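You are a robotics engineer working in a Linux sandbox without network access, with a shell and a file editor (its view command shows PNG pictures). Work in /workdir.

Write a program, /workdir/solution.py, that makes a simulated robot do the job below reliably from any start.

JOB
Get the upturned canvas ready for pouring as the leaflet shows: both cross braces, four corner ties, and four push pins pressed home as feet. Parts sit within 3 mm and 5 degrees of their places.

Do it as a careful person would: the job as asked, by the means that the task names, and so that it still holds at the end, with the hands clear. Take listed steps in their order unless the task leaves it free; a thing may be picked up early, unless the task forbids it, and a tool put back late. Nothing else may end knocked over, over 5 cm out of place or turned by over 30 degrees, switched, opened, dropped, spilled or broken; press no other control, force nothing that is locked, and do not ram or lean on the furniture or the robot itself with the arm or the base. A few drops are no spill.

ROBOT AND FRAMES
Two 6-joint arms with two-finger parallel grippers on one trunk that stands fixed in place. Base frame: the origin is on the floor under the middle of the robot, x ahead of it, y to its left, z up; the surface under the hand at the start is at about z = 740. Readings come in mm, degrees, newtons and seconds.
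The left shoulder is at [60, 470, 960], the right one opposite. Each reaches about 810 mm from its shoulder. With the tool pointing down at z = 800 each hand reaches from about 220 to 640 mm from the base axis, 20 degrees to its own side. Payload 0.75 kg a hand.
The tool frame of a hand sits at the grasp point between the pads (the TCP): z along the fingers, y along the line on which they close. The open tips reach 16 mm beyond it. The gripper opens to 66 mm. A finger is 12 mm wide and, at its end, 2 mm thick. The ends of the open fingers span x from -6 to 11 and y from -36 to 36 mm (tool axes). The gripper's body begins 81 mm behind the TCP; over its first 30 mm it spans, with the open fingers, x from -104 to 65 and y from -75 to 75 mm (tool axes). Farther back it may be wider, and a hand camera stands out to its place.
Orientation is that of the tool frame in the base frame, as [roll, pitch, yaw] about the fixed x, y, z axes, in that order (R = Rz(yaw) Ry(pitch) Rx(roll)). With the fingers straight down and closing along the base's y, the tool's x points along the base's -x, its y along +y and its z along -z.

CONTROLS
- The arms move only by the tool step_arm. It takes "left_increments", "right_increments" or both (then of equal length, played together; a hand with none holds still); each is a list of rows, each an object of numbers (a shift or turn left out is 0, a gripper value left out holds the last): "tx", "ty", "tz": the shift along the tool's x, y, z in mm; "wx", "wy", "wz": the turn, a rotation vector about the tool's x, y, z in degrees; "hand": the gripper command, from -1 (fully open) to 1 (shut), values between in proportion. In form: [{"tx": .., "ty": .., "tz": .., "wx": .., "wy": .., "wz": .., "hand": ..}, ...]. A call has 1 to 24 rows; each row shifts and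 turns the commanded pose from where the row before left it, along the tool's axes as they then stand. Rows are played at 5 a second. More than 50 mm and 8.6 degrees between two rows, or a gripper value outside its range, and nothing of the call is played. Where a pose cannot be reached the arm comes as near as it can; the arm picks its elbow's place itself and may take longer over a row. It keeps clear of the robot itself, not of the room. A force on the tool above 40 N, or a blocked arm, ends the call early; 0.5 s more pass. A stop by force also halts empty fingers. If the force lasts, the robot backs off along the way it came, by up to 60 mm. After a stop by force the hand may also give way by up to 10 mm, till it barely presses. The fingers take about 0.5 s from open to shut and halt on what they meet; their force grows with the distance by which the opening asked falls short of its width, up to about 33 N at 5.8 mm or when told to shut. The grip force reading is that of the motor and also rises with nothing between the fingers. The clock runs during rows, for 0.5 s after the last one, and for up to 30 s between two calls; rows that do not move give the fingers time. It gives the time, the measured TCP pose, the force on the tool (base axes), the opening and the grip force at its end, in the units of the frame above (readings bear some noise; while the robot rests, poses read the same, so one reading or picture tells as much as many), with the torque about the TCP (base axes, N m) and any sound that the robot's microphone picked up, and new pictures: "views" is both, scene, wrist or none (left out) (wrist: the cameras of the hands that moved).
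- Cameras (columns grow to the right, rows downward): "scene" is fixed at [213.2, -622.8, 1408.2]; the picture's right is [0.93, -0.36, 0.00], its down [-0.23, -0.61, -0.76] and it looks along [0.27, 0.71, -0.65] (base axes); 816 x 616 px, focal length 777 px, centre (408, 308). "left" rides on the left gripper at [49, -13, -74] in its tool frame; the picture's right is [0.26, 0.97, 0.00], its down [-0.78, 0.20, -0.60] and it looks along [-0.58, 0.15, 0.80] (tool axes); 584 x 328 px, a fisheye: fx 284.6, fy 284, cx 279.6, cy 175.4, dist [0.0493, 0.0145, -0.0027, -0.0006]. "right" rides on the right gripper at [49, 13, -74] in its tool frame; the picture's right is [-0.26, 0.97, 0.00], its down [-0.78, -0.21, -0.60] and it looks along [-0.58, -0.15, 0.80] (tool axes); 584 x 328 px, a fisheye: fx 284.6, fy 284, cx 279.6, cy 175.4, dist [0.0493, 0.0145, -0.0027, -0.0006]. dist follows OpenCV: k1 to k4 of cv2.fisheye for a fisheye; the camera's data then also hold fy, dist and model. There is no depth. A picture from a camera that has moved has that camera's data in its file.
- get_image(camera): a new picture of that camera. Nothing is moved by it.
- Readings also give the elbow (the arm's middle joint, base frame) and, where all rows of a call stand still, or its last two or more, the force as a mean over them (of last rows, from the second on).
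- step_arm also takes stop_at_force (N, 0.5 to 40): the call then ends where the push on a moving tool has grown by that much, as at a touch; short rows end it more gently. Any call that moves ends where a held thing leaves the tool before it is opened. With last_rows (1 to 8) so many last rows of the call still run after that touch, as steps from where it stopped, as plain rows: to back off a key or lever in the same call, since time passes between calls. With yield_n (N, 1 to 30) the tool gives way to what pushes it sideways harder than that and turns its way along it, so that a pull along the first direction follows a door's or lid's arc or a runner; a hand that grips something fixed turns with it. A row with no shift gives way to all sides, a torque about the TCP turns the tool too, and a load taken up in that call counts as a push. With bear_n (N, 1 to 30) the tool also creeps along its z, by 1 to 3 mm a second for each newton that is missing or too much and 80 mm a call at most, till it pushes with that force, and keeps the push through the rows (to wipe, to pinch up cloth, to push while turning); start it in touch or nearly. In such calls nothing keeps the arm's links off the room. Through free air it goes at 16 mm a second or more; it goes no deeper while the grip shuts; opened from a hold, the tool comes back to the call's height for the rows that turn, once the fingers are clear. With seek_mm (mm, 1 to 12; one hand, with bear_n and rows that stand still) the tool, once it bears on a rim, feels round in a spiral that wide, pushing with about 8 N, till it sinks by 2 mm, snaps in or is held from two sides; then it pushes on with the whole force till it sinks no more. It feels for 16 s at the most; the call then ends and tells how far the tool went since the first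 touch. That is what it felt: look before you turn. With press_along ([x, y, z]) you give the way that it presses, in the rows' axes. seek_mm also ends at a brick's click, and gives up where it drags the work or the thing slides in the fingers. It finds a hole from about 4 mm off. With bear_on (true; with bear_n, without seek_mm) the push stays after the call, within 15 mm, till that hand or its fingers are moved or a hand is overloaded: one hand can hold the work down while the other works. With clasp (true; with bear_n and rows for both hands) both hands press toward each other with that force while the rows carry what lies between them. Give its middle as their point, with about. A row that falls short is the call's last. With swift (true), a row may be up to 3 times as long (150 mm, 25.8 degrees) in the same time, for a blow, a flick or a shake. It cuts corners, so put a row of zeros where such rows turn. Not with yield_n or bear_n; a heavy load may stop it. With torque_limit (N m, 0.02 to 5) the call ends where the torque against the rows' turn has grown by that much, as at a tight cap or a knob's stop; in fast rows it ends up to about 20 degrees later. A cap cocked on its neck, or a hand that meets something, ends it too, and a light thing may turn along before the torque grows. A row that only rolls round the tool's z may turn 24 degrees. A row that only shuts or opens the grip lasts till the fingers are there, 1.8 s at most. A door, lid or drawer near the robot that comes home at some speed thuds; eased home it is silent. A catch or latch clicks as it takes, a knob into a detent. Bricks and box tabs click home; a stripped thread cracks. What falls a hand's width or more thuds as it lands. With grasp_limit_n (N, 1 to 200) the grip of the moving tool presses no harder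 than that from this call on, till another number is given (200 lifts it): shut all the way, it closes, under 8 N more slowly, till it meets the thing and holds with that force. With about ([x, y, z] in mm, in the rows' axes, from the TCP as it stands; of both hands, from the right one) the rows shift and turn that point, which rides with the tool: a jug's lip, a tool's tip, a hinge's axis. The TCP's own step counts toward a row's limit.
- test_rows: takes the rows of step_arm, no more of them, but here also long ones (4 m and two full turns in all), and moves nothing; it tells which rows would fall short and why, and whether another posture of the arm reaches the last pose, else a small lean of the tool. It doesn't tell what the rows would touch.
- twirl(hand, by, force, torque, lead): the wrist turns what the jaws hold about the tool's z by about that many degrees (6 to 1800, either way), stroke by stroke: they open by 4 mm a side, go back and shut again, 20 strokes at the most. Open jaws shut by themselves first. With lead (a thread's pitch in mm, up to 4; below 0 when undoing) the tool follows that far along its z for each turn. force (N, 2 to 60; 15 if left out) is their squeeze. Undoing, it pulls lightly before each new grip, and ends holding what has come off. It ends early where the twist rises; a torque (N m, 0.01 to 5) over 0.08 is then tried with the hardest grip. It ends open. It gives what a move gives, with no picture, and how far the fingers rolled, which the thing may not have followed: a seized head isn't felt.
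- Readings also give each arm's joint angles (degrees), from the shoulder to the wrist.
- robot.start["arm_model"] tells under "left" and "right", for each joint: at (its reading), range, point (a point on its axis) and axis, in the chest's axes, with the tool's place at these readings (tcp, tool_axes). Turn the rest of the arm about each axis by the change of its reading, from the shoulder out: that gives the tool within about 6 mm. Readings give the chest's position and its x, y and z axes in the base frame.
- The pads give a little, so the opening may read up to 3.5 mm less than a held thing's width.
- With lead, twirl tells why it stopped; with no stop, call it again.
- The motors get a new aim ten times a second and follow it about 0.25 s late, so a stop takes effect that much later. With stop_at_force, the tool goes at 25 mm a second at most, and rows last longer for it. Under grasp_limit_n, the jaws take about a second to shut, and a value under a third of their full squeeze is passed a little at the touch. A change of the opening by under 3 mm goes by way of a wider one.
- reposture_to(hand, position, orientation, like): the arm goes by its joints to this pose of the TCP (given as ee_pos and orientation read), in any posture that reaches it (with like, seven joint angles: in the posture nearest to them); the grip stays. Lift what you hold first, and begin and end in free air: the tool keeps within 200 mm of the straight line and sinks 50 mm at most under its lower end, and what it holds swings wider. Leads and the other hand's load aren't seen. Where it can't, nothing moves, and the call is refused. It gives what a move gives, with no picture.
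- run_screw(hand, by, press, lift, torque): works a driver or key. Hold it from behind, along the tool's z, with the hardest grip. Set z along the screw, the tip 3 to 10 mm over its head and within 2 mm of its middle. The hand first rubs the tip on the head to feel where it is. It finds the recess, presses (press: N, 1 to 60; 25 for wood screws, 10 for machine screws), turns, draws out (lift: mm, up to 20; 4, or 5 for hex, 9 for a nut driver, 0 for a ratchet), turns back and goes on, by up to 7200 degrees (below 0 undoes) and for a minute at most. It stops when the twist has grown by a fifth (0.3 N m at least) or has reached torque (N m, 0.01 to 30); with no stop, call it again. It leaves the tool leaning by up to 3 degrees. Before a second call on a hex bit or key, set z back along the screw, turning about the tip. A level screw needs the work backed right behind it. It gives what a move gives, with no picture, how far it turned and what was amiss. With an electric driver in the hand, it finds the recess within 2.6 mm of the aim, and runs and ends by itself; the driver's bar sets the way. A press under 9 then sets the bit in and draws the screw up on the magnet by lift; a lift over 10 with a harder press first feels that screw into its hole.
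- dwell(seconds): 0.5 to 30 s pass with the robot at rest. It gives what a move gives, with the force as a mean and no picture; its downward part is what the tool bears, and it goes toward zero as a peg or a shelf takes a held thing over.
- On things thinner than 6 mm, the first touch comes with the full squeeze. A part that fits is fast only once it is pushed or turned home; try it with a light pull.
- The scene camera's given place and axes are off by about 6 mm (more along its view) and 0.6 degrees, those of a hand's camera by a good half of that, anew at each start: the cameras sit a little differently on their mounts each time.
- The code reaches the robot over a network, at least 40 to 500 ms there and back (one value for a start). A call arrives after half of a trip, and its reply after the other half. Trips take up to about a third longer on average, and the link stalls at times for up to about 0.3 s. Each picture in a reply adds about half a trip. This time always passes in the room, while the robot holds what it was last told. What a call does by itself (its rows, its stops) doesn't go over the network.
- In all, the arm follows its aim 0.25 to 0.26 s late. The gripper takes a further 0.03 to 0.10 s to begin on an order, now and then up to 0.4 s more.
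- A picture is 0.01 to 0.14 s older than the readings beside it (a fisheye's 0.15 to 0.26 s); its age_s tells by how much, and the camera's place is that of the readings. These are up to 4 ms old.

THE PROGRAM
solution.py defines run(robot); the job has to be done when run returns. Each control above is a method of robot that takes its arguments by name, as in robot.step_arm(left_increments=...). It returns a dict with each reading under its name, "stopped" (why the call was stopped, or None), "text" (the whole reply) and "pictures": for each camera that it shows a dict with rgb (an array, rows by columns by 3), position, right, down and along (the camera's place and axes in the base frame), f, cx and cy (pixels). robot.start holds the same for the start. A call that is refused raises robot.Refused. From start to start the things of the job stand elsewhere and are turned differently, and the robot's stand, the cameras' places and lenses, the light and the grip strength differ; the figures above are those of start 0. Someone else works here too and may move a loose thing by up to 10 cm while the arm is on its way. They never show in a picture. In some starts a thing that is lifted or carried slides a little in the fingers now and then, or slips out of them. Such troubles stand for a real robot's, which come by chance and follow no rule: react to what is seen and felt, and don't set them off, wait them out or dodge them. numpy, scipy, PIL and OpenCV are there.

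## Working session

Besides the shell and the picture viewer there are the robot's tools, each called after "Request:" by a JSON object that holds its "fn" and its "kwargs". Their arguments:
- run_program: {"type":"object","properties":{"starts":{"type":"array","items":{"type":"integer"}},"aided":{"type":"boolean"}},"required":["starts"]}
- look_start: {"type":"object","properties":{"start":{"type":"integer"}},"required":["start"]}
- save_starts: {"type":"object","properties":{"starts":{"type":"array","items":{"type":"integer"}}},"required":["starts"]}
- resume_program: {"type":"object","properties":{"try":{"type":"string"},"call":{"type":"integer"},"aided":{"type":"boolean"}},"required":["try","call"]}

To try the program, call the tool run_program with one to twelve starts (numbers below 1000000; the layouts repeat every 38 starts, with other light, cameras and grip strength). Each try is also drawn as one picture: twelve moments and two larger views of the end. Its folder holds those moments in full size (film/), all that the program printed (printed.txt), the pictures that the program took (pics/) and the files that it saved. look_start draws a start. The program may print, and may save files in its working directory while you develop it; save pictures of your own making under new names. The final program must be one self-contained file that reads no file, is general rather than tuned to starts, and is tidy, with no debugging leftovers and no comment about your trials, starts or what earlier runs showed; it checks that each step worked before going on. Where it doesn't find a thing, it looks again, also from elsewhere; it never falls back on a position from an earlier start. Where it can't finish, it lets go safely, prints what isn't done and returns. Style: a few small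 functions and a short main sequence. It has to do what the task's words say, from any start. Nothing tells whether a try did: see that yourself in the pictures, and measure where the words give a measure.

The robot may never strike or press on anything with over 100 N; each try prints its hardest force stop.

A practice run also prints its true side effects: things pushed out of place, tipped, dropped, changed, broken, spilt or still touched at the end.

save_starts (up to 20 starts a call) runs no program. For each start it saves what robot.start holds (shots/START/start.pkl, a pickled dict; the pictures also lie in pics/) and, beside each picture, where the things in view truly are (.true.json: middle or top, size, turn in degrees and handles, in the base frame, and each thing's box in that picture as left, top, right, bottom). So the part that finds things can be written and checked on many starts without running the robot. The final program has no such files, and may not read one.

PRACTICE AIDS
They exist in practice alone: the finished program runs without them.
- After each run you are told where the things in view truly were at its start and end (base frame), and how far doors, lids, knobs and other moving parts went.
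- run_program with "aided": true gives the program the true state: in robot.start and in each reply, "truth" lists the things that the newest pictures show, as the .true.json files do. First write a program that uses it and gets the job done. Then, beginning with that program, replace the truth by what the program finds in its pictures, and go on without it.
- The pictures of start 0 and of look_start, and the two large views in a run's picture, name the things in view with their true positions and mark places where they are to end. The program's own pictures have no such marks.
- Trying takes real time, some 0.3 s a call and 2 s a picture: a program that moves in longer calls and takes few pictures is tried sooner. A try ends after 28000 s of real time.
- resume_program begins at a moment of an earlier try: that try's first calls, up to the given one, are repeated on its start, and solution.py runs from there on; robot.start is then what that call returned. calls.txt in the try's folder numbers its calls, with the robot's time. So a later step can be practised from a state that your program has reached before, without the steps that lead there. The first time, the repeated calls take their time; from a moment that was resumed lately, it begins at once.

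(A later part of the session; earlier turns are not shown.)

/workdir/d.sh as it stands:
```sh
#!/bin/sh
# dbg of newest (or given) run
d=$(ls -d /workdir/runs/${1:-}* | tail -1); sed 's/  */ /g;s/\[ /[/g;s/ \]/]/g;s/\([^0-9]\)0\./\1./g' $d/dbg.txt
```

```bash
cd /workdir && cat src/g_survey.py src/h_plan.py
```

```text
# ---------------------------------------------------------------- finding the things on the table

# Arm, spot in the board's frame, lean and roll of the tool.
SURVEY_VIEWS = [(1, (150, -40), 20, 30), (1, (80, -210), 10, 70), (1, (-70, -210), 0, 30), (1, (-140, -60), 0, -60),
                (0, (-140, 60), 0, 60), (0, (-110, 240), 0, -20), (0, (20, 220), 10, -70), (0, (150, 290), 15, 60),
                (0, (150, 110), 20, -30), (0, (0, 60), 10, 0)]
FIGURE, FIGURE_HALF = shift(69, -127), (52, 52)  # the leaflet's brown view from above, from the middle of its foot


def board_green(view):
    return (view.red < -.03) & (view.red > -.13) & (abs(view.yellow) < .05)


def bar_brown(view):
    return (view.red > .1) & (view.red < .24) & (view.yellow > .04) & (view.yellow < view.red + .01)


def pin_red(view):
    return view.red - 1.2 * abs(view.yellow) > .16


def cloth_dye(view):
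    return (view.light > 120) & ((view.yellow > np.maximum(.15, 1.9 * view.red)) | (view.yellow < -.1) | (view.red < -.18))


def fuse(views, layer, points):
    """The mean of a layer over the views, at points in rows and columns. Near and steep views count most."""
    total, weights = 0, 1e-7
    for view in views:
        toward = view.camera[:3, 3] - points
        seen = sample(np.dstack([layer(view) * view.clear, view.clear]), view.project(points))
        weight = (toward[..., 2] / norm(toward)) ** 6 / norm(toward)
        total, weights = total + seen[..., 0] * weight, weights + seen[..., 1] * weight
    return (total / weights).astype('f4')


def bench_map(views, layer, height):
    return fuse(views, layer, apply(shift(z=height) @ GRID_CENTRE, lattice(GRID_HALF, GRID)))


def match_rectangle(image, half, yaws):
    """Score, cell and yaw of the best place for a filled rectangle with an empty border; 1 is a perfect match."""
    found = []
    for yaw in yaws:
        beyond = (abs(lattice([int(norm(half[:2]) / GRID + 4) * GRID] * 2, GRID) @ rot('z', yaw))[..., :2] - half[:2]).max(2)
        inside, border = (beyond < 0) & (beyond > -14), (beyond > 2) & (beyond < 9)
        kernel = inside / inside.sum() - .8 * border / border.sum()
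        _, score, _, cell = cv2.minMaxLoc(cv2.filter2D(image, -1, kernel, borderType=cv2.BORDER_CONSTANT))
        found.append((score, cell, yaw))
    return max(found)


def erase(image, box):
    rows, cols = cells(box_corners(*box))
    cv2.fillConvexPoly(image, cv2.convexHull(np.c_[cols, rows].astype('i4')), 0)


def find_fixtures(bench, views):
    """Place the board and the leaflet."""
    green = bench_map(views, board_green, BOARD) - .5
    erase(green, (bench.canvas, (CANVAS_HALF, CANVAS_HALF, 1)))
    score, cell, yaw = match_rectangle(green + .5, BOARD_HALF, np.arange(-10, 10.1, .5))
    dbg('board', score, cell_place(*cell), yaw)
    if score > .45:
        bench.board = flat(*cell_place(*cell), BOARD - BOARD_HALF[2], yaw)
    if bench.board is None:
        raise Trouble('the board cannot be found')
    strip, found = lattice((66, 260), GRID), []
    for ahead in range(130, 290, 3):
        foot = bench.board @ frame(rot('y', -LEAFLET_SLOPE), (ahead, 0, -BOARD_HALF[2]))
        brown = fuse(views[::2], lambda view: (view.red > .04) & (view.yellow > .04), apply(foot @ FIGURE, strip))
        score, (col, row), _ = match_rectangle(brown, FIGURE_HALF, [0])
        found.append((score - .02 * abs(strip[row, col, 0]), foot @ shift(LEAFLET_HALF[0], strip[row, col, 1])))
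    score, pose = max(found, key=lambda item: item[0])
    dbg('leaflet', score, apply(pose, (-LEAFLET_HALF[0], 0, 0)))
    if score > .4:
        bench.leaflet = pose
    if bench.leaflet is None:
        raise Trouble('the leaflet cannot be found')
    bench.redraw()


def map_cloth(views):
    """The height of the cloths: how far up from the table all views show their dye."""
    filled = [cv2.morphologyEx(bench_map(views, cloth_dye, TABLE + z), cv2.MORPH_OPEN, disc(3)) > .7 for z in range(6, 50, 10)]
    filled[0] = cv2.dilate(filled[0].astype('u1'), disc(2)) > 0
    return (TABLE + 10 * np.cumprod(filled, 0).sum(0)).astype('f4')


def best_views(views, point, count):
    def merit(view):
        toward = view.camera[:3, 3] - point
        return view.sees(point + lattice((15, 15), 15).reshape(-1, 3)).mean() ** 2 * toward[2] / norm(toward) ** 2

    return sorted(views, key=merit, reverse=True)[:count]


def lap_sign(views, pose):
    """How clearly the top of a brace is cut across near its middle."""
    points = apply(pose @ shift(z=HALF_SIZE['upper brace'][2]), lattice((45, 6), 1))
    steps = []
    for view in best_views(views, pose[:3, 3], 4):
        light = np.log(sample(view.light, view.project(points)).mean(0) + 1)
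        step = abs(light[3:] - light[:-3])
        steps.append(step[29:59].max() - np.percentile(np.r_[step[:26], step[62:]], 70))
    dbg('lap', np.array(steps))
    return np.median(steps)


def find_bars(bench, views):
    """The loose braces and ties. They are looked for on the board first, then on top of other things."""
    bars, known = [], bench.fitted_parts()
    for height in (BOARD + 7, FRAME_TOP, FRAME_TOP + 11):
        brown = bench_map(views, bar_brown, height) - .3
        for kind, count in (('upper brace', 2), ('tie', 4)):
            for _ in range(count - sum(HALF_SIZE[part.kind] == HALF_SIZE[kind] for part in known + bars)):
                for box in [(bench.board @ HOLDER, np.add(HOLDER_HALF, 2))] + [part.box(3) for part in known + bars]:
                    erase(brown, box)
                score, cell, yaw = match_rectangle(brown + .3, HALF_SIZE[kind], range(0, 180, 3))
                guess = flat(*cell_place(*cell), height - 2, yaw)
                fit = fit_bar(kind, best_views(views, guess[:3, 3], 4), guess, (5, 5, 6, .5, 6, 4), (14, 10, 7, 5, 3, 2))
                dbg('bar', kind, score, fit.share, fit.pose[:3, 3], fit.pose[2, :2], yaw)
                if score < (.45 if kind == 'tie' else .62) or fit.share < .45:
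                    break
                bars.append(Part(kind, fit.pose))
        if sum(part.kind != 'pin' for part in known + bars) == 6:
            break
    laps = {part: lap_sign(views, part.pose) for part in bars if part.kind != 'tie' and not known}
    if laps and max(laps.values()) > (.1 if len(laps) == 1 else .04):
        max(laps, key=laps.get).kind = 'lower brace'
    return bars


def solve_pin(views, centre):
    """The best pin pose round a point, whichever way it lies, and how sure it is which end has the needle."""
    spread, edges = [6] * 3 + [30] * 3, functools.partial(pin_edges, YELLOWER)
    guesses = [pin_pose(centre, 0, 0)] + [pin_pose(centre, azimuth, 90) for azimuth in range(0, 180, 30)]
    guesses += [pin_pose(centre, azimuth, 50) for azimuth in range(0, 360, 90)]
    best = max((fit_edges(views, edges, guess, spread, (18, 12, 8, 5, 3)) for guess in guesses), key=lambda fit: fit.share)
    ways = [fit_pin(views, best.pose @ frame(rot('x', turn)), spread, (5, 3)) for turn in (0, 180)]
    needles = [sum(needle_sign(view, fit.pose) for view in views) + 1.5 * fit.share for fit in ways]
    dbg('pin', ways[0].pose[:3, 3], ways[0].pose[:3, 2], np.array([f.share for f in ways]), ways[0].seen, np.array(needles))
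    return ways[np.argmax(needles)], abs(needles[0] - needles[1])


def find_pins(bench, views):
    heights, masked = (749, 756, 765, 774), [past_leaflet(bench, view) for view in views]
    red = np.array([cv2.GaussianBlur(bench_map(masked, pin_red, z), (0, 0), 2) for z in heights])
    pins, known = [], [part for part in bench.fitted_parts() if part.kind == 'pin']
    for _ in range(8):
        for layer, pin in itertools.product(red, known + pins):
            erase(layer, pin.box(4))
        level, row, col = np.unravel_index(red.argmax(), red.shape)
        dbg('red', red.max(), cell_place(col, row), heights[level])
        if red.max() < .35 or len(known + pins) == 4:
            break
        centre = np.r_[cell_place(col, row), heights[level]]
        fit, _ = solve_pin([past_canvas(bench, view, centre) for view in best_views(views, centre, 4)], centre)
        red[:, max(row - 3, 0):row + 4, max(col - 3, 0):col + 4] = 0
        if fit.matched > 60 and all(norm(fit.pose[:3, 3] - pin.pose[:3, 3]) > 12 for pin in known + pins):
            pins.append(Part('pin', fit.pose))
    return pins


def past_leaflet(bench, view):
    """A view without the leaflet, whose pictures look like parts."""
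    tiles = lattice((105, 175), 70).reshape(-1, 3)
    return view.without([box_corners(bench.leaflet @ shift(*tile), (40, 35, 1)) for tile in tiles], 0)


def past_canvas(bench, view, point):
    """A view without the canvas, if that may hide something at this point beside it."""
    if abs(apply(inv(bench.canvas), point)[:2]).max() < CANVAS_HALF + 3 or point[2] > FRAME_TOP - 5:
        return view
    tiles = lattice((88, 88), 44).reshape(-1, 3)
    return view.without([box_corners(bench.canvas @ shift(*tile), (22, 22, 0)) for tile in tiles], 1)


def survey(bench, views=()):
    """Look over the whole bench and note what lies where."""
    views = list(views)
    for index, spot, lean, roll in SURVEY_VIEWS:
        arm = bench.arms[index]
        pose = aimed(bench, arm, apply(bench.board, (*spot, 8)), lean, 12 * bench.variation(), roll + 35 * bench.variation(), 220)
        if strain(arm, pose) < np.inf:
            travel(bench, arm, pose, rest=1)
            views.append(arm.look())
    find_fixtures(bench, views)
    masked = [past_leaflet(bench, view) for view in views]
    bench.cloth = map_cloth(masked[-len(SURVEY_VIEWS):])
    bench.loose, bench.surveyed = find_bars(bench, masked) + find_pins(bench, views), True
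    bench.redraw()


# ---------------------------------------------------------------- choosing arm and grip

TIP = shift(-PAD_X, 0, -TIP_Z)  # the tool, from the middle of the fingers' ends
PIN_RADIUS = 8.5


@dataclass(eq=False)
class Grip:
    """The tool in the frame of a part, and the part's width between the fingers."""
    tool: np.ndarray
    width: float
    cost: float = 0.
    can_fit: bool = True


@dataclass
class Hold:
    """The tool and the part, as a grip puts them at some place, and how far the fingers may open there."""
    cost: float
    grip: Grip
    tool: np.ndarray
    part: np.ndarray
    opening: float


@dataclass
class Move:
    cost: float
    arm: Arm
    part: Part
    take: Hold
    put: Hold
    final: bool
    held: np.ndarray = None  # the part's pose in the tool
    view: View = None  # the last picture of it


def bar_grips(kind):
    """Grips across a bar: where along it, and how the hand leans. The first places show the camera both ends."""
    places = {4: 0, 20: 1, -14: 1.5} if kind == 'tie' else {46: 0, 57: 1, 27: 1, -27: 3, -46: 4}
    return [Grip(frame(rot('y', lean) @ DOWN, (-along, 0, 2 - HALF_SIZE[kind][2] + 4.5 * abs(rot('y', lean)[0, 2]))) @ TIP,
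                 BAR_WIDTH, cost + ((lean - 8) / 25) ** 2)
            for along, cost in places.items() for lean in range(-32, 49, 8)]


def pin_grip(lean):
    """A grip with the hand leaning from the pin's axis by this much; above 0 the camera is on the head's side.

    Up to 40 degrees the pads lie on both flanges. Beyond that they lie in the waist, which bears a push better.
    """
    size = abs(lean)
    past_axis = min(size / 9, 6.3 - 4.5 * abs(rot('y', lean)[0, 0]))
    along = np.interp(size, (0, 40, 45, 50, 90, 130, 140), (-12, -10.8, -7.2, -6.4, 0, 6.5, 9))
    cost = np.interp(size, (0, 35, 40, 45, 50, 65, 90, 105, 140), (1, 2.5, 3.5, 2.5, 0, 1.5, 0, .5, 3)) + 4 * (-55 < lean < 0)
    return Grip(frame(rot('y', lean) @ DOWN, (-np.sign(lean) * past_axis, 0, along)) @ TIP, 18, cost, size < 55)


def end_grip(turn):
    """A grip on a pin's end faces, just short of its needle, for one whose sides can't be reached."""
    return Grip(frame(rot('y', 90) @ rot('z', turn), (-2, 0, 0)) @ TIP, 29, 8, False)


GRIPS = {kind: bar_grips(kind) for kind in OUTLINES}
GRIPS['pin'] = [pin_grip(way * lean) for lean in (4, 20, 35, 40, 45, 50, 65, 78, 90, 105, 120, 135) for way in (1, -1)]
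GRIPS['pin'] += [end_grip(90), end_grip(-90)]
ON_HEAD = [Grip(frame(rot('y', lean) @ DOWN, PIN_HEAD) @ shift(np.clip(lean / 3, -4.5, 4.5)) @ TIP, 0, abs(lean) / 8)
           for lean in (-36, -24, -12, 0, 12, 24)]  # shut fingertips on a pin's head


def crowding(bench, tool, width):
    """What the things round a pose cost, how far the hand must stay above it, and how far it may open."""
    choices = []
    for slack, cost in ((15, 0), (8, 1), (4, 3)):
        opening = width + slack
        hand = hand_points(opening)
        fingers, body = apply(tool, hand[hand[:, 2] > -30]), apply(tool, hand[hand[:, 2] <= -30])
        lift = max(0, 1.3 - bench.headroom(fingers, 0), 3 - bench.headroom(body, 2))
        tight = [bench.headroom(fingers, 2) / 3, bench.headroom(fingers, 6) / 3, bench.headroom(body, 6) / 8 - 1,
                 bench.headroom(body, 14) / 12 - 1]
        cost += lift * 1.5 - np.clip(tight, -1, 0) @ [4, 1, 3, 1]
        choices.append((cost if lift < 5 else np.inf, lift, opening))
        if cost < 1:
            break
    return min(choices)


def holds(bench, kind, pose, options, rolls=range(0, 360, 15), skews=(0,)):
    """For each arm and grip among the options, the best way to hold a part in this pose, where there is one."""
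    best = {}
    for skew, roll, (arm, grip) in itertools.product(skews, rolls if kind == 'pin' else (0, 180), options):
        turned, limit = pose @ frame(rot('z', roll)), best[arm, grip].cost if (arm, grip) in best else np.inf
        tool = frame(rot('z', skew) @ turned[:3, :3], turned[:3, 3]) @ grip.tool
        if tool[2, 2] > -.55 or abs(tool[2, 1]) > .55:
            continue
        cost = strain(arm, tool, grip.width + 15) + grip.cost / 2 + 12 * tool[2, 1] ** 2 + abs(skew) / 4
        cost += sum(5 * np.exp(-(norm(untwist(inv(tool) @ failed.tool)) / 18) ** 2) + .7 * (failed.grip is grip)
                    for failed in bench.failed_holds)
        if cost < limit:
            extra, lift, opening = crowding(bench, tool, grip.width + abs(skew) // 4)
            if cost + extra < limit:
                best[arm, grip] = Hold(cost + extra, grip, shift(z=lift) @ tool, turned, opening)
    return best


def ways_to_take(bench, part, options):
    """The holds on a loose part. An awkward pin may be taken askew, as it turns when the fingers shut."""
    if part.kind != 'pin':
        return holds(bench, part.kind, part.pose, options)
    for good_enough, step, skews in ((7, 15, (0,)), (19, 10, (0, -14, 14)), (0, 3, (0, -8, 8, -14, 14, -20, 20, -26, 26))):
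        ways = holds(bench, 'pin', unrolled(part.pose), options, range(0, 360, step), skews)
        if least_cost(ways.values()) < good_enough:
            break
    return ways


def hemmed_in(bench, part):
    """Whether a part lies so close behind the canvas that fitted pins would be in the way to it."""
    x, y, _ = apply(inv(bench.canvas), part.pose[:3, 3])
    return 0 < x < CANVAS_HALF + 90 and abs(y) < CANVAS_HALF + 70


def least_cost(choices):
    return min((choice.cost for choice in choices), default=np.inf)


def resting_places(bench, kind):
    """Free places where a part may be laid down for another grip, each with a cost."""
    spots = apply(bench.board, lattice((105, 245), 35).reshape(-1, 3))
    if kind == 'pin':
        yield from ((1, bench.canvas @ pin_pose((-86, 0, PIN_RADIUS), azimuth, 90)) for azimuth in range(150, 211, 10))
        places = [(0, pin_pose((x, y, BOARD + PIN_RADIUS), azimuth, 90)) for x, y, _ in spots for azimuth in range(90, 271, 20)]
    else:
        half = HALF_SIZE[kind][2]
        places = [(0, flat(x, y, BOARD + half, yaw)) for x, y, _ in spots for yaw in range(0, 180, 20)]
        places += [(2, bench.board @ flat(-BOARD_HALF[0] - 23, y, half - BOARD_HALF[2], 90)) for y in range(-150, 151, 25)]
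    for cost, pose in places:
        skin = box_skin(pose, np.add(HALF_SIZE[kind], 5), 8)
        ground = pose[2, 3] - min(HALF_SIZE[kind])
        if bench.heights[0][cells(skin)].min() > ground - 2 and bench.heights[6][cells(skin)].max() < ground + 2:
            yield cost, pose


def moves_between(part, takes, puts, extra, final):
    return [Move(takes[arm, grip].cost + put.cost + extra, arm, part, takes[arm, grip], put, final)
            for (arm, grip), put in puts.items() if (arm, grip) in takes]


def cheapest(options, count):
    return [key for arm in {arm for arm, _ in options}
            for key in sorted((key for key in options if key[0] is arm), key=lambda key: options[key].cost)[:count]]


def detours(bench, kind, takes, fits, breadth):
    """Moves to places from where a part can be fitted, by so many of the best grips."""
    bench.redraw()
    useful, moves = {key for ways in takes.values() for key in cheapest(ways, breadth)}, []
    for cost, pose in resting_places(bench, kind):
        onward = holds(bench, kind, pose, cheapest(fits, breadth), (0, 180))
        if onward:
            cost += 6 + min(hold.cost + fits[key].cost for key, hold in onward.items())
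            puts = holds(bench, kind, pose, useful, (-20, 0, 20, 160, 180, 200))
            moves += [move for part in takes for move in moves_between(part, takes[part], puts, cost, False)]
    return moves


def moves_toward(bench, slot, parts):
    """Moves of these parts straight into a slot, and if none is easy, also to places that allow a better grip."""
    takes, moves, options = {}, [], list(itertools.product(bench.arms, GRIPS[slot.kind]))
    for part in parts:
        bench.redraw(but=part)
        takes[part] = ways_to_take(bench, part, options)
        fits = holds(bench, slot.kind, bench.canvas @ slot.pose, [(arm, grip) for arm, grip in options if grip.can_fit])
        moves += moves_between(part, takes[part], fits, 0, True)
    for breadth, good_enough in ((8, 7), (40, 18)):
        if any(takes.values()) and least_cost(moves) > good_enough:
            moves += detours(bench, slot.kind, takes, fits, breadth)
    bench.redraw()
    return moves


def plan(bench, slot):
    parts = [part for part in bench.loose if part.kind == slot.kind]
    moves = moves_toward(bench, slot, [part for part in parts if hemmed_in(bench, part)]) or moves_toward(bench, slot, parts)
    if not moves:
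        raise Trouble(f'no {slot.kind} can be ' + ('reached' if parts else 'found'))
    return min(moves, key=lambda move: move.cost)
```

```bash
cd /workdir && cat src/i_act.py src/j_main.py
```

```text
# ---------------------------------------------------------------- looking closely

def upright_spread(pose, level, height, yaw, tilt):
    """A spread given in the base's axes, along and about the axes of a pose."""
    up = abs(pose[2, :3]) ** 2
    return np.r_[level + (height - level) * up, tilt + (yaw - tilt) * up]


def fit_part(views, part, spread):
    """A part's pose in some pictures. If the expected pose leads to a poor fit, others round it are tried."""
    fit = fit_pin if part.kind == 'pin' else functools.partial(fit_bar, part.kind)
    fits = [fit(views, part.pose, spread, reaches) for reaches in ((5, 3, 2, 2), (14, 10, 7, 5, 3, 2, 2))]
    if max(fit.share for fit in fits) < (.7 if part.kind == 'pin' else .85):
        fits += [fit(views, part.pose @ twist(way * jump), np.multiply(spread, 2), (20, 14, 10, 7, 5, 3, 2, 2))
                 for jump in np.diag([8, 6, 6, 1, 8, 6]) for way in (-1, 1)]
    return max(fits, key=lambda fit: fit.matched * fit.share)


def convincing(fit):
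    return fit.matched > 25 and fit.share > .5


def viewpoints(bench, point, count, distance, axis=np.zeros(3)):
    """An arm and its poses that look down on a point from well apart, across an axis."""
    choices = []
    for arm in bench.arms:
        poses = [aimed(bench, arm, point, *attitude, distance)
                 for attitude in itertools.product((0, 20, 40), (-20, 20), range(-150, 151, 50))]
        sights = np.array([(pose @ arm.mount)[:3, 3] - point for pose in poses])
        costs = np.array([strain(arm, pose) + abs(angle(sight, UP) - 25) / 12 + (norm(sight) - distance) / 20
                          + angle(-sight, (pose @ arm.mount)[:3, :3] @ CLEAR_SIGHT) / 6 for pose, sight in zip(poses, sights)])
        chosen, total, bearings = [], 2. * arm.parked, unit(sights) - np.outer(unit(sights) @ axis, axis)
        for _ in range(count):
            best = np.argmin(costs)
            chosen, total = chosen + [poses[best]], total + costs[best]
            costs = costs + 8 * np.exp(-norm(bearings - bearings[best]) / .5)
        choices.append((total, arm, chosen))
    total, arm, poses = min(choices, key=lambda choice: choice[0])
    dbg('viewpoints', arm.name, total)
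    if total == np.inf:
        raise Trouble('a part lies out of reach')
    return arm, poses


def study_pin(bench, part):
    """Look at a pin from several sides, till it is clear how it lies and where its needle is."""
    centre, views = part.pose[:3, 3], []
    arm, poses = viewpoints(bench, centre, 5, 125)
    for pose in poses:
        arm.grip = -1.
        travel(bench, arm, pose, rest=1)
        views.append(past_canvas(bench, arm.look(), centre))
        if len(views) > 1:
            fit, certainty = solve_pin(views, centre)
            note(study=fit.pose, views=len(views), certainty=certainty)  # DBG
            if fit.share < .3:
                raise Trouble('a pin is no longer where it was seen')
            if certainty > .22 and fit.share > .7:
                break
    part.pose, part.studied = unrolled(fit.pose), True


def sight(bench, arm, part):
    """Refine the pose of a loose part from where the hand is. Gives how far it was off."""
    view = past_canvas(bench, arm.look(), part.pose[:3, 3])
    spread = upright_spread(part.pose, 4, 1, 12, 3) if part.kind == 'pin' else upright_spread(part.pose, 4, 1.5, 5, 4)
    fit = fit_part([view], part, spread)
    dbg('sight', part.kind, fit.matched, fit.share, untwist(inv(part.pose) @ fit.pose))
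    note(fit=fit.pose, kind=part.kind)  # DBG
    if not convincing(fit):
        raise Trouble(f'the {part.kind} is no longer where it was seen')
    moved = norm(box_corners(*part.box()) - box_corners(fit.pose, HALF_SIZE[part.kind])).max()
    part.pose = fit.pose
    return moved


def sight_held(move):
    """See anew how the part sits in the fingers."""
    arm, part, photo = move.arm, move.part, move.arm.photo()
    view, part.pose = photo.past_fingers(arm.pose, arm.opening), arm.pose @ move.held
    fit = fit_part([photo], part, (3, 2, 3, 1, 8, 1)) if part.kind == 'pin' else fit_part([view], part, (2, .7, 2, 1, 3, 1))
    dbg('held', arm.opening, fit.matched, fit.share, untwist(inv(part.pose) @ fit.pose))
    note(fit=fit.pose, kind=part.kind)  # DBG
    if arm.opening < 7 or not convincing(fit):
        raise Trouble(f'the {part.kind} has slipped')
    part.pose, move.held, move.view = fit.pose, inv(arm.pose) @ fit.pose, view


def sight_canvas(bench, view, parts, doubt=1.):
    """Refine the pose of the canvas, if enough of it is in view."""
    level = flat(*bench.canvas[:2, 3], FRAME_TOP, yaw_of(bench.canvas)) if doubt >= 1 else bench.canvas
    fit = fit_canvas(past_parts(view, parts + bench.fitted_parts()), level, doubt * np.array([3, 3, 1, .15, .15, 2]))
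    dbg('canvas', fit.matched, fit.share, untwist(inv(bench.canvas) @ fit.pose))
    note(fit=fit.pose, kind='canvas')  # DBG
    if convincing(fit):
        bench.canvas = fit.pose
    elif fit.seen > 50 or doubt >= 1:
        raise Trouble('the canvas is no longer where it was seen')


def inspect(bench, slots):
    """Look at filled slots from two sides. Gives how far each part is off its place, along and about its axes."""
    centre, views, errors = np.mean([slot.pose[:3, 3] for slot in slots], 0), [], {}
    arm, poses = viewpoints(bench, apply(bench.canvas, centre), 2, 120 + .7 * HALF_SIZE[slots[-1].kind][0],
                            (bench.canvas @ slots[0].pose)[:3, 0])
    for pose in poses:
        arm.grip = -1.
        travel(bench, arm, pose, rest=1)
        views.append(arm.look())
        sight_canvas(bench, views[-1], [])
        views[-1].camera = inv(bench.canvas) @ views[-1].camera
    for slot in slots:
        covers = [other for other in bench.fitted if other.pose[2, 3] > slot.pose[2, 3]]
        fit = fit_part([past_parts(view, covers) for view in views], slot, (3, 3, 3, 4 if slot.kind == 'pin' else .2, 4, 3))
        errors[slot] = untwist(inv(slot.pose) @ fit.pose) if convincing(fit) else np.full(6, np.inf)
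        note(fit=bench.canvas @ fit.pose, kind=slot.kind)  # DBG
        dbg('CHECK' if slot is slots[-1] else 'recheck', slot.kind, fit.matched, fit.share, untwist(inv(slot.pose) @ fit.pose), near_truth(bench, Part(slot.kind, bench.canvas @ slot.pose)))
    return errors


def in_place(kind, error):
    """Whether a part with this error is home. A brace that lies flush can't be off lengthwise."""
    if kind == 'pin':
        return norm(error[:2]) < 2.6 and error[2] < 2.2 and norm(error[3:5]) < 5.3
    return (abs(error) < ((3, 3, 2.5, 5, 3, 4) if kind == 'tie' else (20, 2.5, 2, 5, 1.6, 3))).all()


def locate_canvas(bench):
    """Look for the canvas from high up, from one side after another."""
    for attitude, arm in itertools.product(CALIBRATION_VIEWS, sorted(bench.arms, key=lambda arm: arm.parked)):
        pose = aimed(bench, arm, bench.canvas[:3, 3], *attitude[:3], 250)
        if strain(arm, pose) < np.inf:
            travel(bench, arm, pose, rest=1)
            fit = search_canvas(arm.look(), bench.canvas, bench.fitted)
            if fit:
                bench.canvas = flat(*fit.pose[:2, 3], FRAME_TOP, yaw_of(fit.pose))
                return
    raise Trouble('the canvas cannot be found')


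# ---------------------------------------------------------------- handling parts

ENTRY = {'lower brace': 10., 'upper brace': 10., 'tie': 8., 'pin': 9.}  # how far above its place a part first touches
HOLE_STIFFNESS = 2.7  # N per mm that a pin goes in


def reach_for(bench, move):
    """Bring the open fingers round a part. Gives False if it lies so that the move must be planned anew."""
    arm, part = move.arm, move.part
    part.pose, grip = move.take.part, inv(move.take.part) @ move.take.tool
    arm.grip = -.5
    travel(bench, arm, shift(z=35) @ move.take.tool, rest=1)
    if sight(bench, arm, part) > 6:
        return False
    arm.grip = 1 - 2 * move.take.opening / WIDE
    above = shift(z=max(box_corners(*part.box())[:, 2].max() - (part.pose @ grip @ inv(TIP))[2, 3] + 3, 14))
    arm.move(above @ part.pose @ grip, 8)
    arm.settle(above @ part.pose @ grip, level=1.8, height=3, turn=1.5, tries=8)
    if sight(bench, arm, part) > 4:
        return False
    arm.glide(part.pose @ grip, level=1.2, pace=5, tries=10)
    miss = arm.miss(part.pose @ grip, FINGERTIP)
    dbg('at', miss, arm.force)
    if norm(miss[:3]) > 4:
        raise Trouble(f'the fingers did not get round the {part.kind}')
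    return True


def in_holder(bench, kind, pose):
    return kind == 'pin' and pose[2, 2] > .9 and abs(apply(inv(bench.canvas), pose[:3, 3])[:2]).max() > CANVAS_HALF


def draw_out(arm):
    """Ease a pin out of the holder by a steady pull, too light to lift the board. Gives whether it came out."""
    start, waits = arm.pose, 0
    for _ in range(60):
        miss = arm.miss(start, FINGERTIP)
        dbg('draw', miss, arm.force, arm.opening)
        if miss[2] < -14 or waits == 16:
            break
        if arm.force[2] > -7.5:
            arm.press(FINGERTIP, -2, [*.8 * miss[:2], 0, 0])
        if arm.force[2] < -6.5:
            arm.wait(30)
            waits += 1
    return arm.force[2] > -7.5 and miss[2] < -10


def pick(bench, move):
    """Shut the fingers, which centres the part between them and turns it parallel to them, and lift it."""
    arm, held, grip = move.arm, inv(move.arm.pose) @ move.part.pose, move.take.grip
    turn = np.degrees(np.cross(held[:3, :3] @ grip.tool[:3, 1], (0, 1, 0)))
    move.held = twist([held[0, 3], 0, held[2, 3], *turn]) @ frame(held[:3, :3])
    arm.fingers(0)
    dbg('shut', arm.opening, grip.width)
    if not -10 < arm.opening - grip.width < (4 if grip.can_fit else 11):
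        let_go(arm, move.take.opening + 4)
        raise Trouble(f'the fingers missed the {move.part.kind}')
    bench.redraw(but=move.part)
    lifted = shift(z=30) @ arm.pose
    if in_holder(bench, move.part.kind, move.part.pose) and not draw_out(arm):
        let_go(arm, move.take.opening)
        raise Trouble('a pin is stuck in the holder')
    arm.move(lifted, 8, rest=1)
    sight_held(move)


def carry(bench, move, goal):
    load = box_skin(move.held, np.add(HALF_SIZE[move.part.kind], 4), 10)
    travel(bench, move.arm, goal @ inv(move.held), load, rest=1)


def let_go(arm, opening, rise=30):
    arm.play([arm.q], touching=True)
    arm.fingers(opening)
    arm.move(shift(z=rise) @ arm.pose, 6, rest=1)


def lay_down(bench, move, put):
    arm = move.arm
    carry(bench, move, shift(z=20) @ put.part)
    with contextlib.suppress(Trouble):
        sight_held(move)
    goal = frame(put.tool[:3, :3], put.part[:3, 3]) @ shift(*-move.held[:3, 3])
    arm.settle(shift(z=14) @ goal, level=2.5, height=6, turn=1.5, tries=6)
    arm.glide(goal, move.held[:3, 3], level=2.5, pace=5, tries=10)
    move.part.pose = frame(put.part[:3, :3], [*(arm.pose @ move.held)[:2, 3], put.part[2, 3]])
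    let_go(arm, min(put.opening, put.grip.width + 9))


def put_back(bench, move):
    """Give up a move, and avoid its grip from now on. A pin from the holder is laid on a free place instead."""
    bench.failed_holds.append(move.take)
    move.part.studied, puts = False, []
    if not move.arm.loaded:
        return
    if in_holder(bench, move.part.kind, move.take.part):
        options = [(move.arm, Grip(inv(move.held), move.take.grip.width))]
        puts = [put for _, pose in resting_places(bench, 'pin') for put in holds(bench, 'pin', pose, options, (0, 180)).values()]
    lay_down(bench, move, min(puts, key=lambda put: put.cost, default=move.take))


def outlook(bench, view, camera, point):
    """How much of the frame round a point would be in view from another camera pose, on its worse side."""
    view, marks = copy.copy(view), apply(bench.canvas, CANVAS_MARKS[:, :3])
    view.camera = camera
    weights = view.sees(marks) * unit(camera[:3, 3] - marks)[:, 2] ** 2 / (1 + (norm(marks - point) / 120) ** 2)
    return (weights @ CANVAS_MARKS[:, 3:5] ** 2).min()


def stand_off(bench, move, place):
    """Carry the part to where the camera shows its slot, turned as suits the way it is held. Gives that turned slot."""
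    arm, grip = move.arm, Grip(inv(move.held), move.take.grip.width)
    put = move.put = holds(bench, move.part.kind, bench.canvas @ place, [(arm, grip)]).get((arm, grip))
    if put is None:
        raise Trouble(f'the {move.part.kind} sits badly in the fingers')
    view = past_parts(move.view, [move.part])

    def cost(offset):
        sees = outlook(bench, view, offset @ put.tool @ arm.mount, put.part[:3, 3])
        return strain(arm, offset @ put.tool) + norm(offset[:2, 3]) / 20 + 150 / (sees + 5)

    offset = min((shift(x, y, 46) for x, y, _ in lattice((90, 90), 30).reshape(-1, 3)), key=cost)
    dbg('stand', offset[:2, 3], outlook(bench, view, offset @ put.tool @ arm.mount, put.part[:3, 3]), outlook(bench, view, shift(z=46) @ put.tool @ arm.mount, put.part[:3, 3]))
    carry(bench, move, offset @ put.part)
    place = inv(bench.canvas) @ put.part
    sight_held(move)
    sight_canvas(bench, move.view, [move.part])
    return place


def line_up(bench, move, place):
    """Bring the held part to just above its slot, as the camera sees both. Gives False if it shifts in the fingers."""
    arm, part, held = move.arm, move.part, move.held
    for k in range(5):
        above = bench.canvas @ shift(z=ENTRY[part.kind] + 5) @ place @ inv(move.held)
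        point = apply(move.held, NEEDLE_TIP * (part.kind == 'pin'))
        miss, lean = arm.miss(above, point), angle(above[2, :3], arm.pose[2, :3])
        dbg('lined', miss, untwist(above @ inv(arm.pose))[3:5])
        if k and norm(miss[:2]) < 2 and abs(miss[2]) < 4 and abs(miss[3]) < 1 and lean < 1.5:
            arm.glide(above, point, level=.9, tries=4)
            return True
        if k == 0:
            arm.follow([arm.joints(shift(z=z) @ above) for z in (max(-miss[2], 14), 14)], 15)
        if k == 0 or norm(miss[:2]) > 3 or miss[2] > 4 or lean > 1.2:
            arm.settle(shift(z=11) @ above, point, level=1.5, height=5, turn=.7, yaw=.6, tries=12)
        arm.glide(above, point, level=1.3, pace=4, tries=9)
        sight_held(move)
        sight_canvas(bench, move.view, [part], .3)
        if part.kind == 'pin':
            if norm(apply(move.held, PIN_HEAD) - apply(held, PIN_HEAD)) > 1.2:
                return False
            move.held = held
    return False


def seat_bar(arm, held, goal):
    """Lower a bar, rubbing it round where it is held up, and press it down."""
    point, home = held[:3, 3], goal @ inv(held)
    for radius in (1.5, 2.5, 3.5, 4, 0):
        arm.glide(shift(z=-1.5) @ home, point, level=9, gain=.5, tries=12)
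        dbg('down', untwist(inv(goal) @ arm.pose @ held), arm.force)
        if arm.miss(home, point)[2] > -3 or not radius:
            break
        arm.shake(point, radius)
    arm.press(FINGERTIP, np.clip(10 - arm.force[2], 0, 7))


def press_pin(arm, held, goal):
    """Press a pin straight in, ever harder, till it snaps home. Its hole gives like a spring, which bare wood doesn't."""
    point, home, least, arm.snapped = apply(held, NEEDLE_TIP), goal @ inv(held), np.inf, False
    arm.glide(shift(z=ENTRY['pin'] - 1) @ home, point, level=9, pace=1.2, gain=.5, tries=5)
    for _ in range(20):
        miss, force = arm.miss(home, point), arm.force[2]
        dbg('press', miss, untwist(home @ inv(arm.pose))[3:5], arm.force)
        if arm.snapped or force > 22 or miss[2] > (1.5 if arm.loaded else 4):
            break
        excess = force - HOLE_STIFFNESS * miss[2]
        least = min(least, excess)
        if arm.loaded and (excess > least + 4.5 if miss[2] < -4.5 else force < 5):
            arm.play([arm.q], touching=True)
            raise Trouble('the pin did not find its hole')
        arm.press(point, 2, [*.8 * miss[:2], -.8, 0])
    arm.press(point, 1.5)
    dbg('press', arm.miss(home, point), untwist(home @ inv(arm.pose))[3:5], arm.force)


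def press_head(bench, slot):
    """Press home a pin that stands proud, with the shut fingertips on its head."""
    ways = holds(bench, 'pin', bench.canvas @ slot.pose, list(itertools.product(bench.arms, ON_HEAD)))
    if not ways:
        raise Trouble('the head of a pin cannot be reached')
    arm, grip = min(ways, key=lambda key: ways[key].cost)
    place, arm.grip = inv(bench.canvas) @ ways[arm, grip].part, -1.
    travel(bench, arm, shift(z=45) @ ways[arm, grip].tool, rest=1)
    sight_canvas(bench, arm.look(), [], .9)
    arm.grip, above = 1., shift(z=12) @ bench.canvas @ place @ grip.tool
    arm.move(shift(z=12) @ above, 8)
    arm.settle(shift(z=12) @ above, level=1.5, height=5, tries=8)
    arm.glide(above, pace=4, tries=9)
    press_pin(arm, inv(grip.tool), bench.canvas @ place)
    let_go(arm, 0)


def firmly_held(move):
    """Whether a part will bear being fitted. A pin must be held by both flanges, or be wedged aslant in its waist."""
    lean = angle(move.held[:3, 2], -UP)
    dbg('firm', move.arm.opening, lean)
    return move.part.kind != 'pin' or move.arm.opening > 15.9 or move.arm.opening < 13.8 and 42 < lean < 57


def install(bench, move, slot):
    arm, part = move.arm, move.part
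    for _ in range(3):
        place = stand_off(bench, move, slot.pose)
        if not firmly_held(move):
            raise Trouble(f'the {part.kind} sits badly in the fingers')
        if line_up(bench, move, place):
            break
    else:
        raise Trouble(f'the {part.kind} could not be lined up')
    ckpt(f'lined{len(bench.fitted)}', bench, held=move.held, goal=bench.canvas @ place, arm=move.arm.name)  # DBG
    seat = press_pin if slot.kind == 'pin' else seat_bar
    seat(arm, move.held, bench.canvas @ place)
    let_go(arm, move.put.opening)
    bench.loose.remove(part)
    bench.fitted.append(slot)
    bench.unchecked = slot
    bench.redraw()


# ---------------------------------------------------------------- the job

CORNERS = [frame(rot('z', turn)) for turn in (0, 270, 90, 180)]  # the far ones first
SLOTS = ([Part('lower brace', flat(0, 0, -5, 90)), Part('upper brace', flat(0, 0, -5, 0))]
         + [Part('tie', corner @ flat((HOLE + PEG) / 2, (HOLE + PEG) / 2, 4.5, -45)) for corner in CORNERS]
         + [Part('pin', corner @ shift(HOLE, HOLE, 14.5)) for corner in CORNERS])
MOST_STEPS, MOST_TROUBLES = 150, 14


def advance(bench, slot):
    """Make one move toward filling a slot. If it goes wrong, the part is put back."""
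    move = plan(bench, slot)
    dbg('PLAN', slot.kind, move.arm.name, move.final, move.cost, move.part.pose[:3, 3], move.put.part[:3, 3], angle(move.take.tool[:3, 2], -UP), angle(move.put.tool[:3, 2], -UP))
    if slot.kind == 'pin' and not move.part.studied:
        return study_pin(bench, move.part)
    try:
        if reach_for(bench, move):
            pick(bench, move)
            if not move.final:
                lay_down(bench, move, move.put)
            elif firmly_held(move):
                install(bench, move, slot)
            else:
                put_back(bench, move)
    except Trouble:
        put_back(bench, move)
        raise


def withdraw(bench):
    """Let go and lift the hands clear."""
    bench.redraw()
    for arm in bench.arms:
        if arm.grip > -1:
            let_go(arm, arm.opening + 8 * (arm.grip == 1), max(5, FRAME_TOP + 90 - arm.pose[2, 3]))
            arm.grip = -1.


def find_everything(bench):
    withdraw(bench)
    if bench.leaflet is None:
        views = calibrate(bench)
        find_fixtures(bench, views)
        survey(bench, views)
    else:
        locate_canvas(bench)
        survey(bench)


def confirm(bench):
    """Check the part that was fitted last, and the tie beside a pin. One that is not home counts as loose again."""
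    last = bench.unchecked
    slots = [slot for slot in bench.fitted if 0 < norm(slot.pose[:3, 3] - last.pose[:3, 3]) < 50] + [last]
    errors = inspect(bench, slots)
    for _ in range(2):
        if last.kind == 'pin' and errors[last][2] > 1.8 and in_place('pin', errors[last] / [1.2, 1.2, 5, 2, 2, 1]):
            press_head(bench, last)
            errors = inspect(bench, slots)
    faulty = [slot for slot in slots if not in_place(slot.kind, errors[slot])]
    bench.fitted, bench.unchecked = [slot for slot in bench.fitted if slot not in faulty], None
    if faulty:
        raise Trouble(f'the {faulty[0].kind} is not in its place')


def open_slots(bench):
    return [slot for slot in SLOTS if slot not in bench.fitted or slot is bench.unchecked]


def work(bench):
    for _ in range(MOST_STEPS):
        if not open_slots(bench) or len(bench.troubles) == MOST_TROUBLES:
            return
        ckpt(f'{len(bench.fitted)}_{LOG.n}', bench)  # DBG
        try:
            if not bench.surveyed:
                find_everything(bench)
            elif bench.unchecked:
                confirm(bench)
            else:
                advance(bench, open_slots(bench)[0])
        except Trouble as trouble:
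            dbg('TROUBLE', trouble)
            bench.troubles.append(str(trouble))
            bench.surveyed = False


def finish(bench):
    with contextlib.suppress(Trouble):
        withdraw(bench)
        for arm in bench.arms:
            park(bench, arm)
    if open_slots(bench):
        print('Not fitted:', ', '.join(slot.kind for slot in open_slots(bench)))
        print('What went wrong:', '; '.join(dict.fromkeys(bench.troubles)))
    else:
        print('Both braces, four ties and four pins are in place.')


def run(robot):
    robot = Log(robot)  # DBG
    bench = Bench(robot)
    work(bench)
    finish(bench)
```

```bash
cd /workdir && ./d.sh 031_start49 | awk '$1>=170 && $1<=210' | cut -c1-260; echo ======; ./d.sh 031_start21 | awk '$1>=545 && $1<=575' | cut -c1-260; ls runs/031_start49 | head -50 | tr '\n' ' '
```

```text
170 300s sight tie 160 1.0 [-.1 -.01 -.53 .19 -.59 .05]
173 304s at [.76 -.08 1.74 .08] [. .6 .6]
174 305s shut 19.0 20.0
176 307s held 19.0 110 .94 [-.18 -.11 .63 -. .14 -.02]
176 307s cross right 780.0 [60.35 34.31 91.59 -2.66 63.73 -27.34]
178 310s held 19.0 114 .98 [.04 .06 .27 -.27 .52 -.16]
185 319s PLAN tie left True 1.92 [279.85 -96.21 744.5] [504.88 67.15 768.94] 16.0 15.98
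185 319s cross right 772.0 [-10.56 -19.95 129.78 2.21 72.05 -10.99]
186 323s cross left 772.0 [-66.46 50.67 61.81 -9.32 52.37 30.18]
188 328s sight tie 154 .96 [1.15 .2 -1.82 5.21 -.31 -.44]
191 331s sight tie 144 .92 [.11 .83 -.9 .9 -.51 -.35]
196 336s at [.99 -1.72 -2.64 .17] [-3.1 11.6 18.]
197 338s !! ['stopped in row 1 (left hand): the force on the tool passed its limit at 40 N (the readings are from after the stop); the commanded pose is now the measured one']
197 338s cross left 772.0 [-66.55 50.67 60.83 -8.61 54.25 29.57]
199 340s held 19.0 116 .99 [.14 -.19 2.8 -.82 1.35 -.44]
207 350s TROUBLE stopped in row 1 (left hand): the force on the tool passed its limit at 40 N (the readings are from after the stop); the commanded pose is now the measured one
======
545 1044s cross left 772.0 [-48.49 52.46 61.79 -3.86 95.42 143.82]
548 1050s sight pin 87 .97 [.47 -.09 .4 .3 -.86 .]
553 1055s sight pin 83 .99 [-.36 .14 -.08 -.18 -.38 -.01]
563 1065s at [1.23 -.99 1.75 .2] [-4.2 4.5 11.8]
564 1066s !! ['stopped in row 1 (left hand): the force on the tool passed its limit at 40 N (the readings are from after the stop); the commanded pose is now the measured one']
564 1066s cross left 772.0 [-48.65 51.47 62.82 -3.66 95.01 143.71]
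566 1068s held 13.8 56 .76 [-.58 .02 -5.46 .04 -1.09 .]
573 1078s TROUBLE stopped in row 1 (left hand): the force on the tool passed its limit at 40 N (the readings are from after the stop); the commanded pose is now the measured one
calls.txt ck_0_0.pkl ck_0_59.pkl ck_0_63.pkl ck_10_835.pkl ck_1_108.pkl ck_1_112.pkl ck_2_159.pkl ck_2_164.pkl ck_2_185.pkl ck_2_207.pkl ck_2_237.pkl ck_3_273.pkl ck_3_278.pkl ck_4_320.pkl ck_4_325.pkl ck_5_363.pkl ck_5_368.pkl ck_6_402.pkl ck_6_406.pkl ck_6_412.pkl ck_6_465.pkl ck_6_470.pkl ck_6_494.pkl ck_6_499.pkl ck_7_537.pkl ck_7_542.pkl ck_7_547.pkl ck_7_568.pkl ck_8_603.pkl ck_8_608.pkl ck_8_613.pkl ck_8_641.pkl ck_8_645.pkl ck_9_695.pkl ck_9_699.pkl ck_9_704.pkl ck_9_739.pkl ck_9_766.pkl ck_9_771.pkl ck_9_797.pkl ck_lined0.pkl ck_lined1.pkl ck_lined2.pkl ck_lined3.pkl ck_lined4.pkl ck_lined5.pkl ck_lined6.pkl ck_lined7.pkl ck_lined8.pkl 
```

```bash
cd /workdir && ./d.sh 031_start26 | awk '$1>=0 && $1<=380' | grep -v -E 'cross|calshot|red |pin \[|lap' | cut -c1-200 | head -150
```

```text
26 56s skip [40 -10 -155 190] [53.85 23.66 109.42 -62.92 14.82 -91.15]
36 81s cal [466.52 -24.04 764. . . -.39] 33.76 17
36 81s TROUBLE the canvas was not seen well enough
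62 142s skip [40 -5 -143 210] [49.87 19.73 112.53 -42.11 9.84 -101.34]
72 167s cal [457.01 -45.53 764. . . .38] 1.47 16
72 167s board .65 [484. -40.] .5
72 167s leaflet .61 [655.84 -20.5 740.]
93 208s board .7 [486. -42.] .5
93 208s leaflet .64 [642.78 -16.63 740.]
93 208s bar upper brace .96 .93 [486.35 102.08 750.4] [-.02 -.03] 0
93 208s bar upper brace .94 .8 [486.05 150.49 749.32] [-. .01] 0
93 208s bar tie .9 .97 [585.1 -223.55 750.35] [. -.] 105
93 208s bar tie .88 .93 [454.46 -257.53 750.1] [.02 -.01] 96
93 208s bar tie .86 .78 [514.38 -241.97 749.56] [-.01 -.] 93
93 208s bar tie .77 .98 [384.06 -226. 750.38] [-. .] 81
93 208s PLAN lower brace left True 1.68 [486.35 102.08 750.4] [457.01 -45.53 759.] 23.0 24.0
95 233s sight lower brace 181 .98 [-2.61 .8 .75 .19 -.65 -.33]
98 236s sight lower brace 193 .93 [2.38 .2 -1.24 -1.31 .2 .08]
101 239s at [.05 -.69 -.81 -.09] [.3 1.1 1.4]
102 241s shut 18.9 20.0
104 243s held 18.9 120 .83 [.2 .48 .75 .57 .15 .66]
104 243s firm 18.9 25.31
104 243s stand [. 30.] 19.98 8.86
106 248s held 18.9 124 .69 [-1.86 -.05 . -.35 -.21 -.05]
106 248s canvas 340 .98 [.18 .2 . .13 .01 .08]
106 248s firm 18.9 25.09
106 248s lined [2.63 -31.93 -31.65 .42] [.13 -.52]
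112 254s held 18.9 140 .77 [2.07 .13 -.55 .28 .05 -.02]
112 254s canvas 309 .95 [-.05 .14 -.06 -. .01 -.04]
112 254s lined [.11 1.76 -.35 .06] [-.07 .27]
125 266s down [.65 .05 -.72 .41 .56 .] [.6 -.7 2.1]
129 272s viewpoints left 4.95
131 277s canvas 365 1.0 [.17 -.07 .13 -.13 -.01 -.2]
133 282s canvas 418 .97 [-.27 -.13 -.04 .02 .06 .02]
133 282s CHECK lower brace 269 .75 [1.34 .28 .27 -.11 -.04 .08] TRUE [. -. 1.] t0
133 282s PLAN upper brace left True 11.28 [486.05 150.49 749.32] [457.03 -45.38 759.03] 31.77 31.93
136 290s sight upper brace 191 1.0 [-1.23 .62 1.17 -2.45 .09 -.05]
139 293s sight upper brace 213 1.0 [1.23 .39 .01 1.07 .42 .1]
145 298s at [-.01 .88 -.73 -.11] [.1 -1.3 1.6]
146 300s shut 18.9 20.0
148 302s held 18.9 128 .86 [.46 .18 .8 1.31 -.47 .17]
148 302s firm 18.9 32.69
148 302s stand [-30. 30.] 16.99 10.6
150 305s held 18.9 106 .85 [.58 .09 -.25 .15 -.14 .03]
150 305s canvas 344 .96 [.5 .56 .08 -.09 -.04 -.04]
150 305s firm 18.9 32.55
150 305s lined [30.75 -31.08 -29.88 -.04] [-.78 .28]
156 311s held 18.9 131 .97 [.04 .08 -.13 .09 -.02 .03]
156 311s canvas 303 .94 [.01 -.02 -.32 .03 . .05]
156 311s lined [-.29 -1.05 1.87 -.32] [-.41 -.24]
166 320s down [.08 .05 -.6 .34 .12 .05] [-.7 1.8 4.3]
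170 326s viewpoints left 4.77
172 330s canvas 344 .99 [-.21 -.32 .55 .01 .01 -.08]
175 339s canvas 418 .99 [-.36 .02 -.1 .04 -.05 -.02]
175 339s CHECK upper brace 308 .91 [-1.25 -.38 .12 .09 .04 -.03] TRUE [. -1. 1.] t180
175 339s TROUBLE no tie can be reached
200 392s board .7 [484. -42.] .0
200 392s leaflet .57 [647. -18. 740.]
200 392s bar tie .94 1.0 [454.71 -257.7 749.05] [. .] 96
200 392s bar tie .94 .98 [585.58 -223.77 749.84] [. -.] 105
200 392s bar tie .93 .95 [384.16 -226.05 749.29] [-. -.01] 78
200 392s bar tie .92 .99 [514.07 -242.24 749.66] [. -.01] 93
200 392s TROUBLE no tie can be reached
224 452s board .71 [486. -42.] .5
224 452s leaflet .62 [645.8 -18.6 740.]
224 452s bar tie .93 .96 [586.32 -224.29 749.03] [-. -.01] 102
224 452s bar tie .87 .97 [383.77 -226.36 749.23] [-. -.01] 78
224 452s bar tie .85 .88 [513.93 -242.67 749.29] [-.01 .01] 90
224 452s bar tie .82 .97 [453.4 -257.87 750.24] [.02 .] 96
224 452s TROUBLE no tie can be reached
248 508s board .72 [486. -42.] .5
248 508s leaflet .68 [654.78 -16.53 740.]
248 508s bar tie .91 .99 [453.95 -257.43 750.12] [.01 -.01] 96
248 508s bar tie .9 .86 [585.52 -223.72 749.94] [.01 .] 102
248 508s bar tie .86 .82 [513.67 -242.06 750.15] [-. -.] 90
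248 508s bar tie .83 .95 [383.84 -226.18 749.91] [.01 .] 78
248 508s TROUBLE no tie can be reached
272 564s board .7 [484. -42.] .0
272 564s leaflet .56 [647. -18. 740.]
272 564s bar tie .94 1.0 [454.37 -257.79 748.6] [. .01] 96
272 564s bar tie .92 .92 [383.49 -226.12 749.03] [. -.01] 81
272 564s bar tie .91 .87 [585.87 -223.91 748.97] [-.01 -.01] 102
272 564s bar tie .9 .97 [514.09 -242.42 748.92] [-. -.] 93
272 564s TROUBLE no tie can be reached
296 623s board .71 [484. -42.] .0
296 623s leaflet .58 [656. -20. 740.]
296 623s bar tie .93 .98 [585.78 -223.95 749.56] [. -.01] 102
296 623s bar tie .88 .97 [383.97 -226.24 749.77] [. -.01] 78
296 623s bar tie .85 .97 [513.88 -242.39 749.65] [-. .] 93
296 623s bar tie .83 .99 [453.62 -257.73 750.44] [.02 .] 96
296 623s TROUBLE no tie can be reached
320 681s board .72 [486. -42.] .5
320 681s leaflet .66 [648.78 -16.58 740.]
320 681s bar tie .91 .99 [453.92 -257.32 750.38] [. -.01] 96
320 681s bar tie .9 .93 [585.73 -223.73 749.33] [-. .] 105
320 681s bar tie .86 .93 [514.09 -242.19 749.72] [-. .] 93
320 681s bar tie .84 .99 [383.91 -225.98 750.3] [. -.] 78
320 681s TROUBLE no tie can be reached
344 741s board .7 [486. -42.] .0
344 741s leaflet .58 [646. -18. 740.]
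344 741s bar tie .94 .95 [384.37 -226.37 748.57] [-. -.01] 78
344 741s bar tie .93 1.0 [454.7 -257.94 748.77] [-. .] 96
344 741s bar tie .92 .97 [586.64 -223.97 748.7] [-.02 -.01] 102
344 741s bar tie .9 .98 [514.03 -242.19 749.37] [-. -.01] 93
344 741s TROUBLE no tie can be reached
368 802s board .71 [484. -42.] .5
368 802s leaflet .59 [646.78 -16.58 740.]
368 802s bar tie .93 .95 [586.61 -224.03 749.18] [-. -.01] 102
368 802s bar tie .88 .91 [384.1 -225.86 749.32] [. -.01] 78
368 802s bar tie .85 .91 [514.06 -242.45 749.75] [-.01 -.] 93
368 802s bar tie .84 .95 [453.99 -257.51 750.12] [-.01 .] 96
368 802s PLAN tie right False 24.7 [453.99 -257.51 750.12] [412.48 132.38 750.5] 40.34 40.0
371 828s sight tie 160 1.0 [.5 -.26 .34 -.17 -1.14 .11]
377 834s sight tie 155 .99 [.09 .41 .03 .09 -.07 -.04]
```

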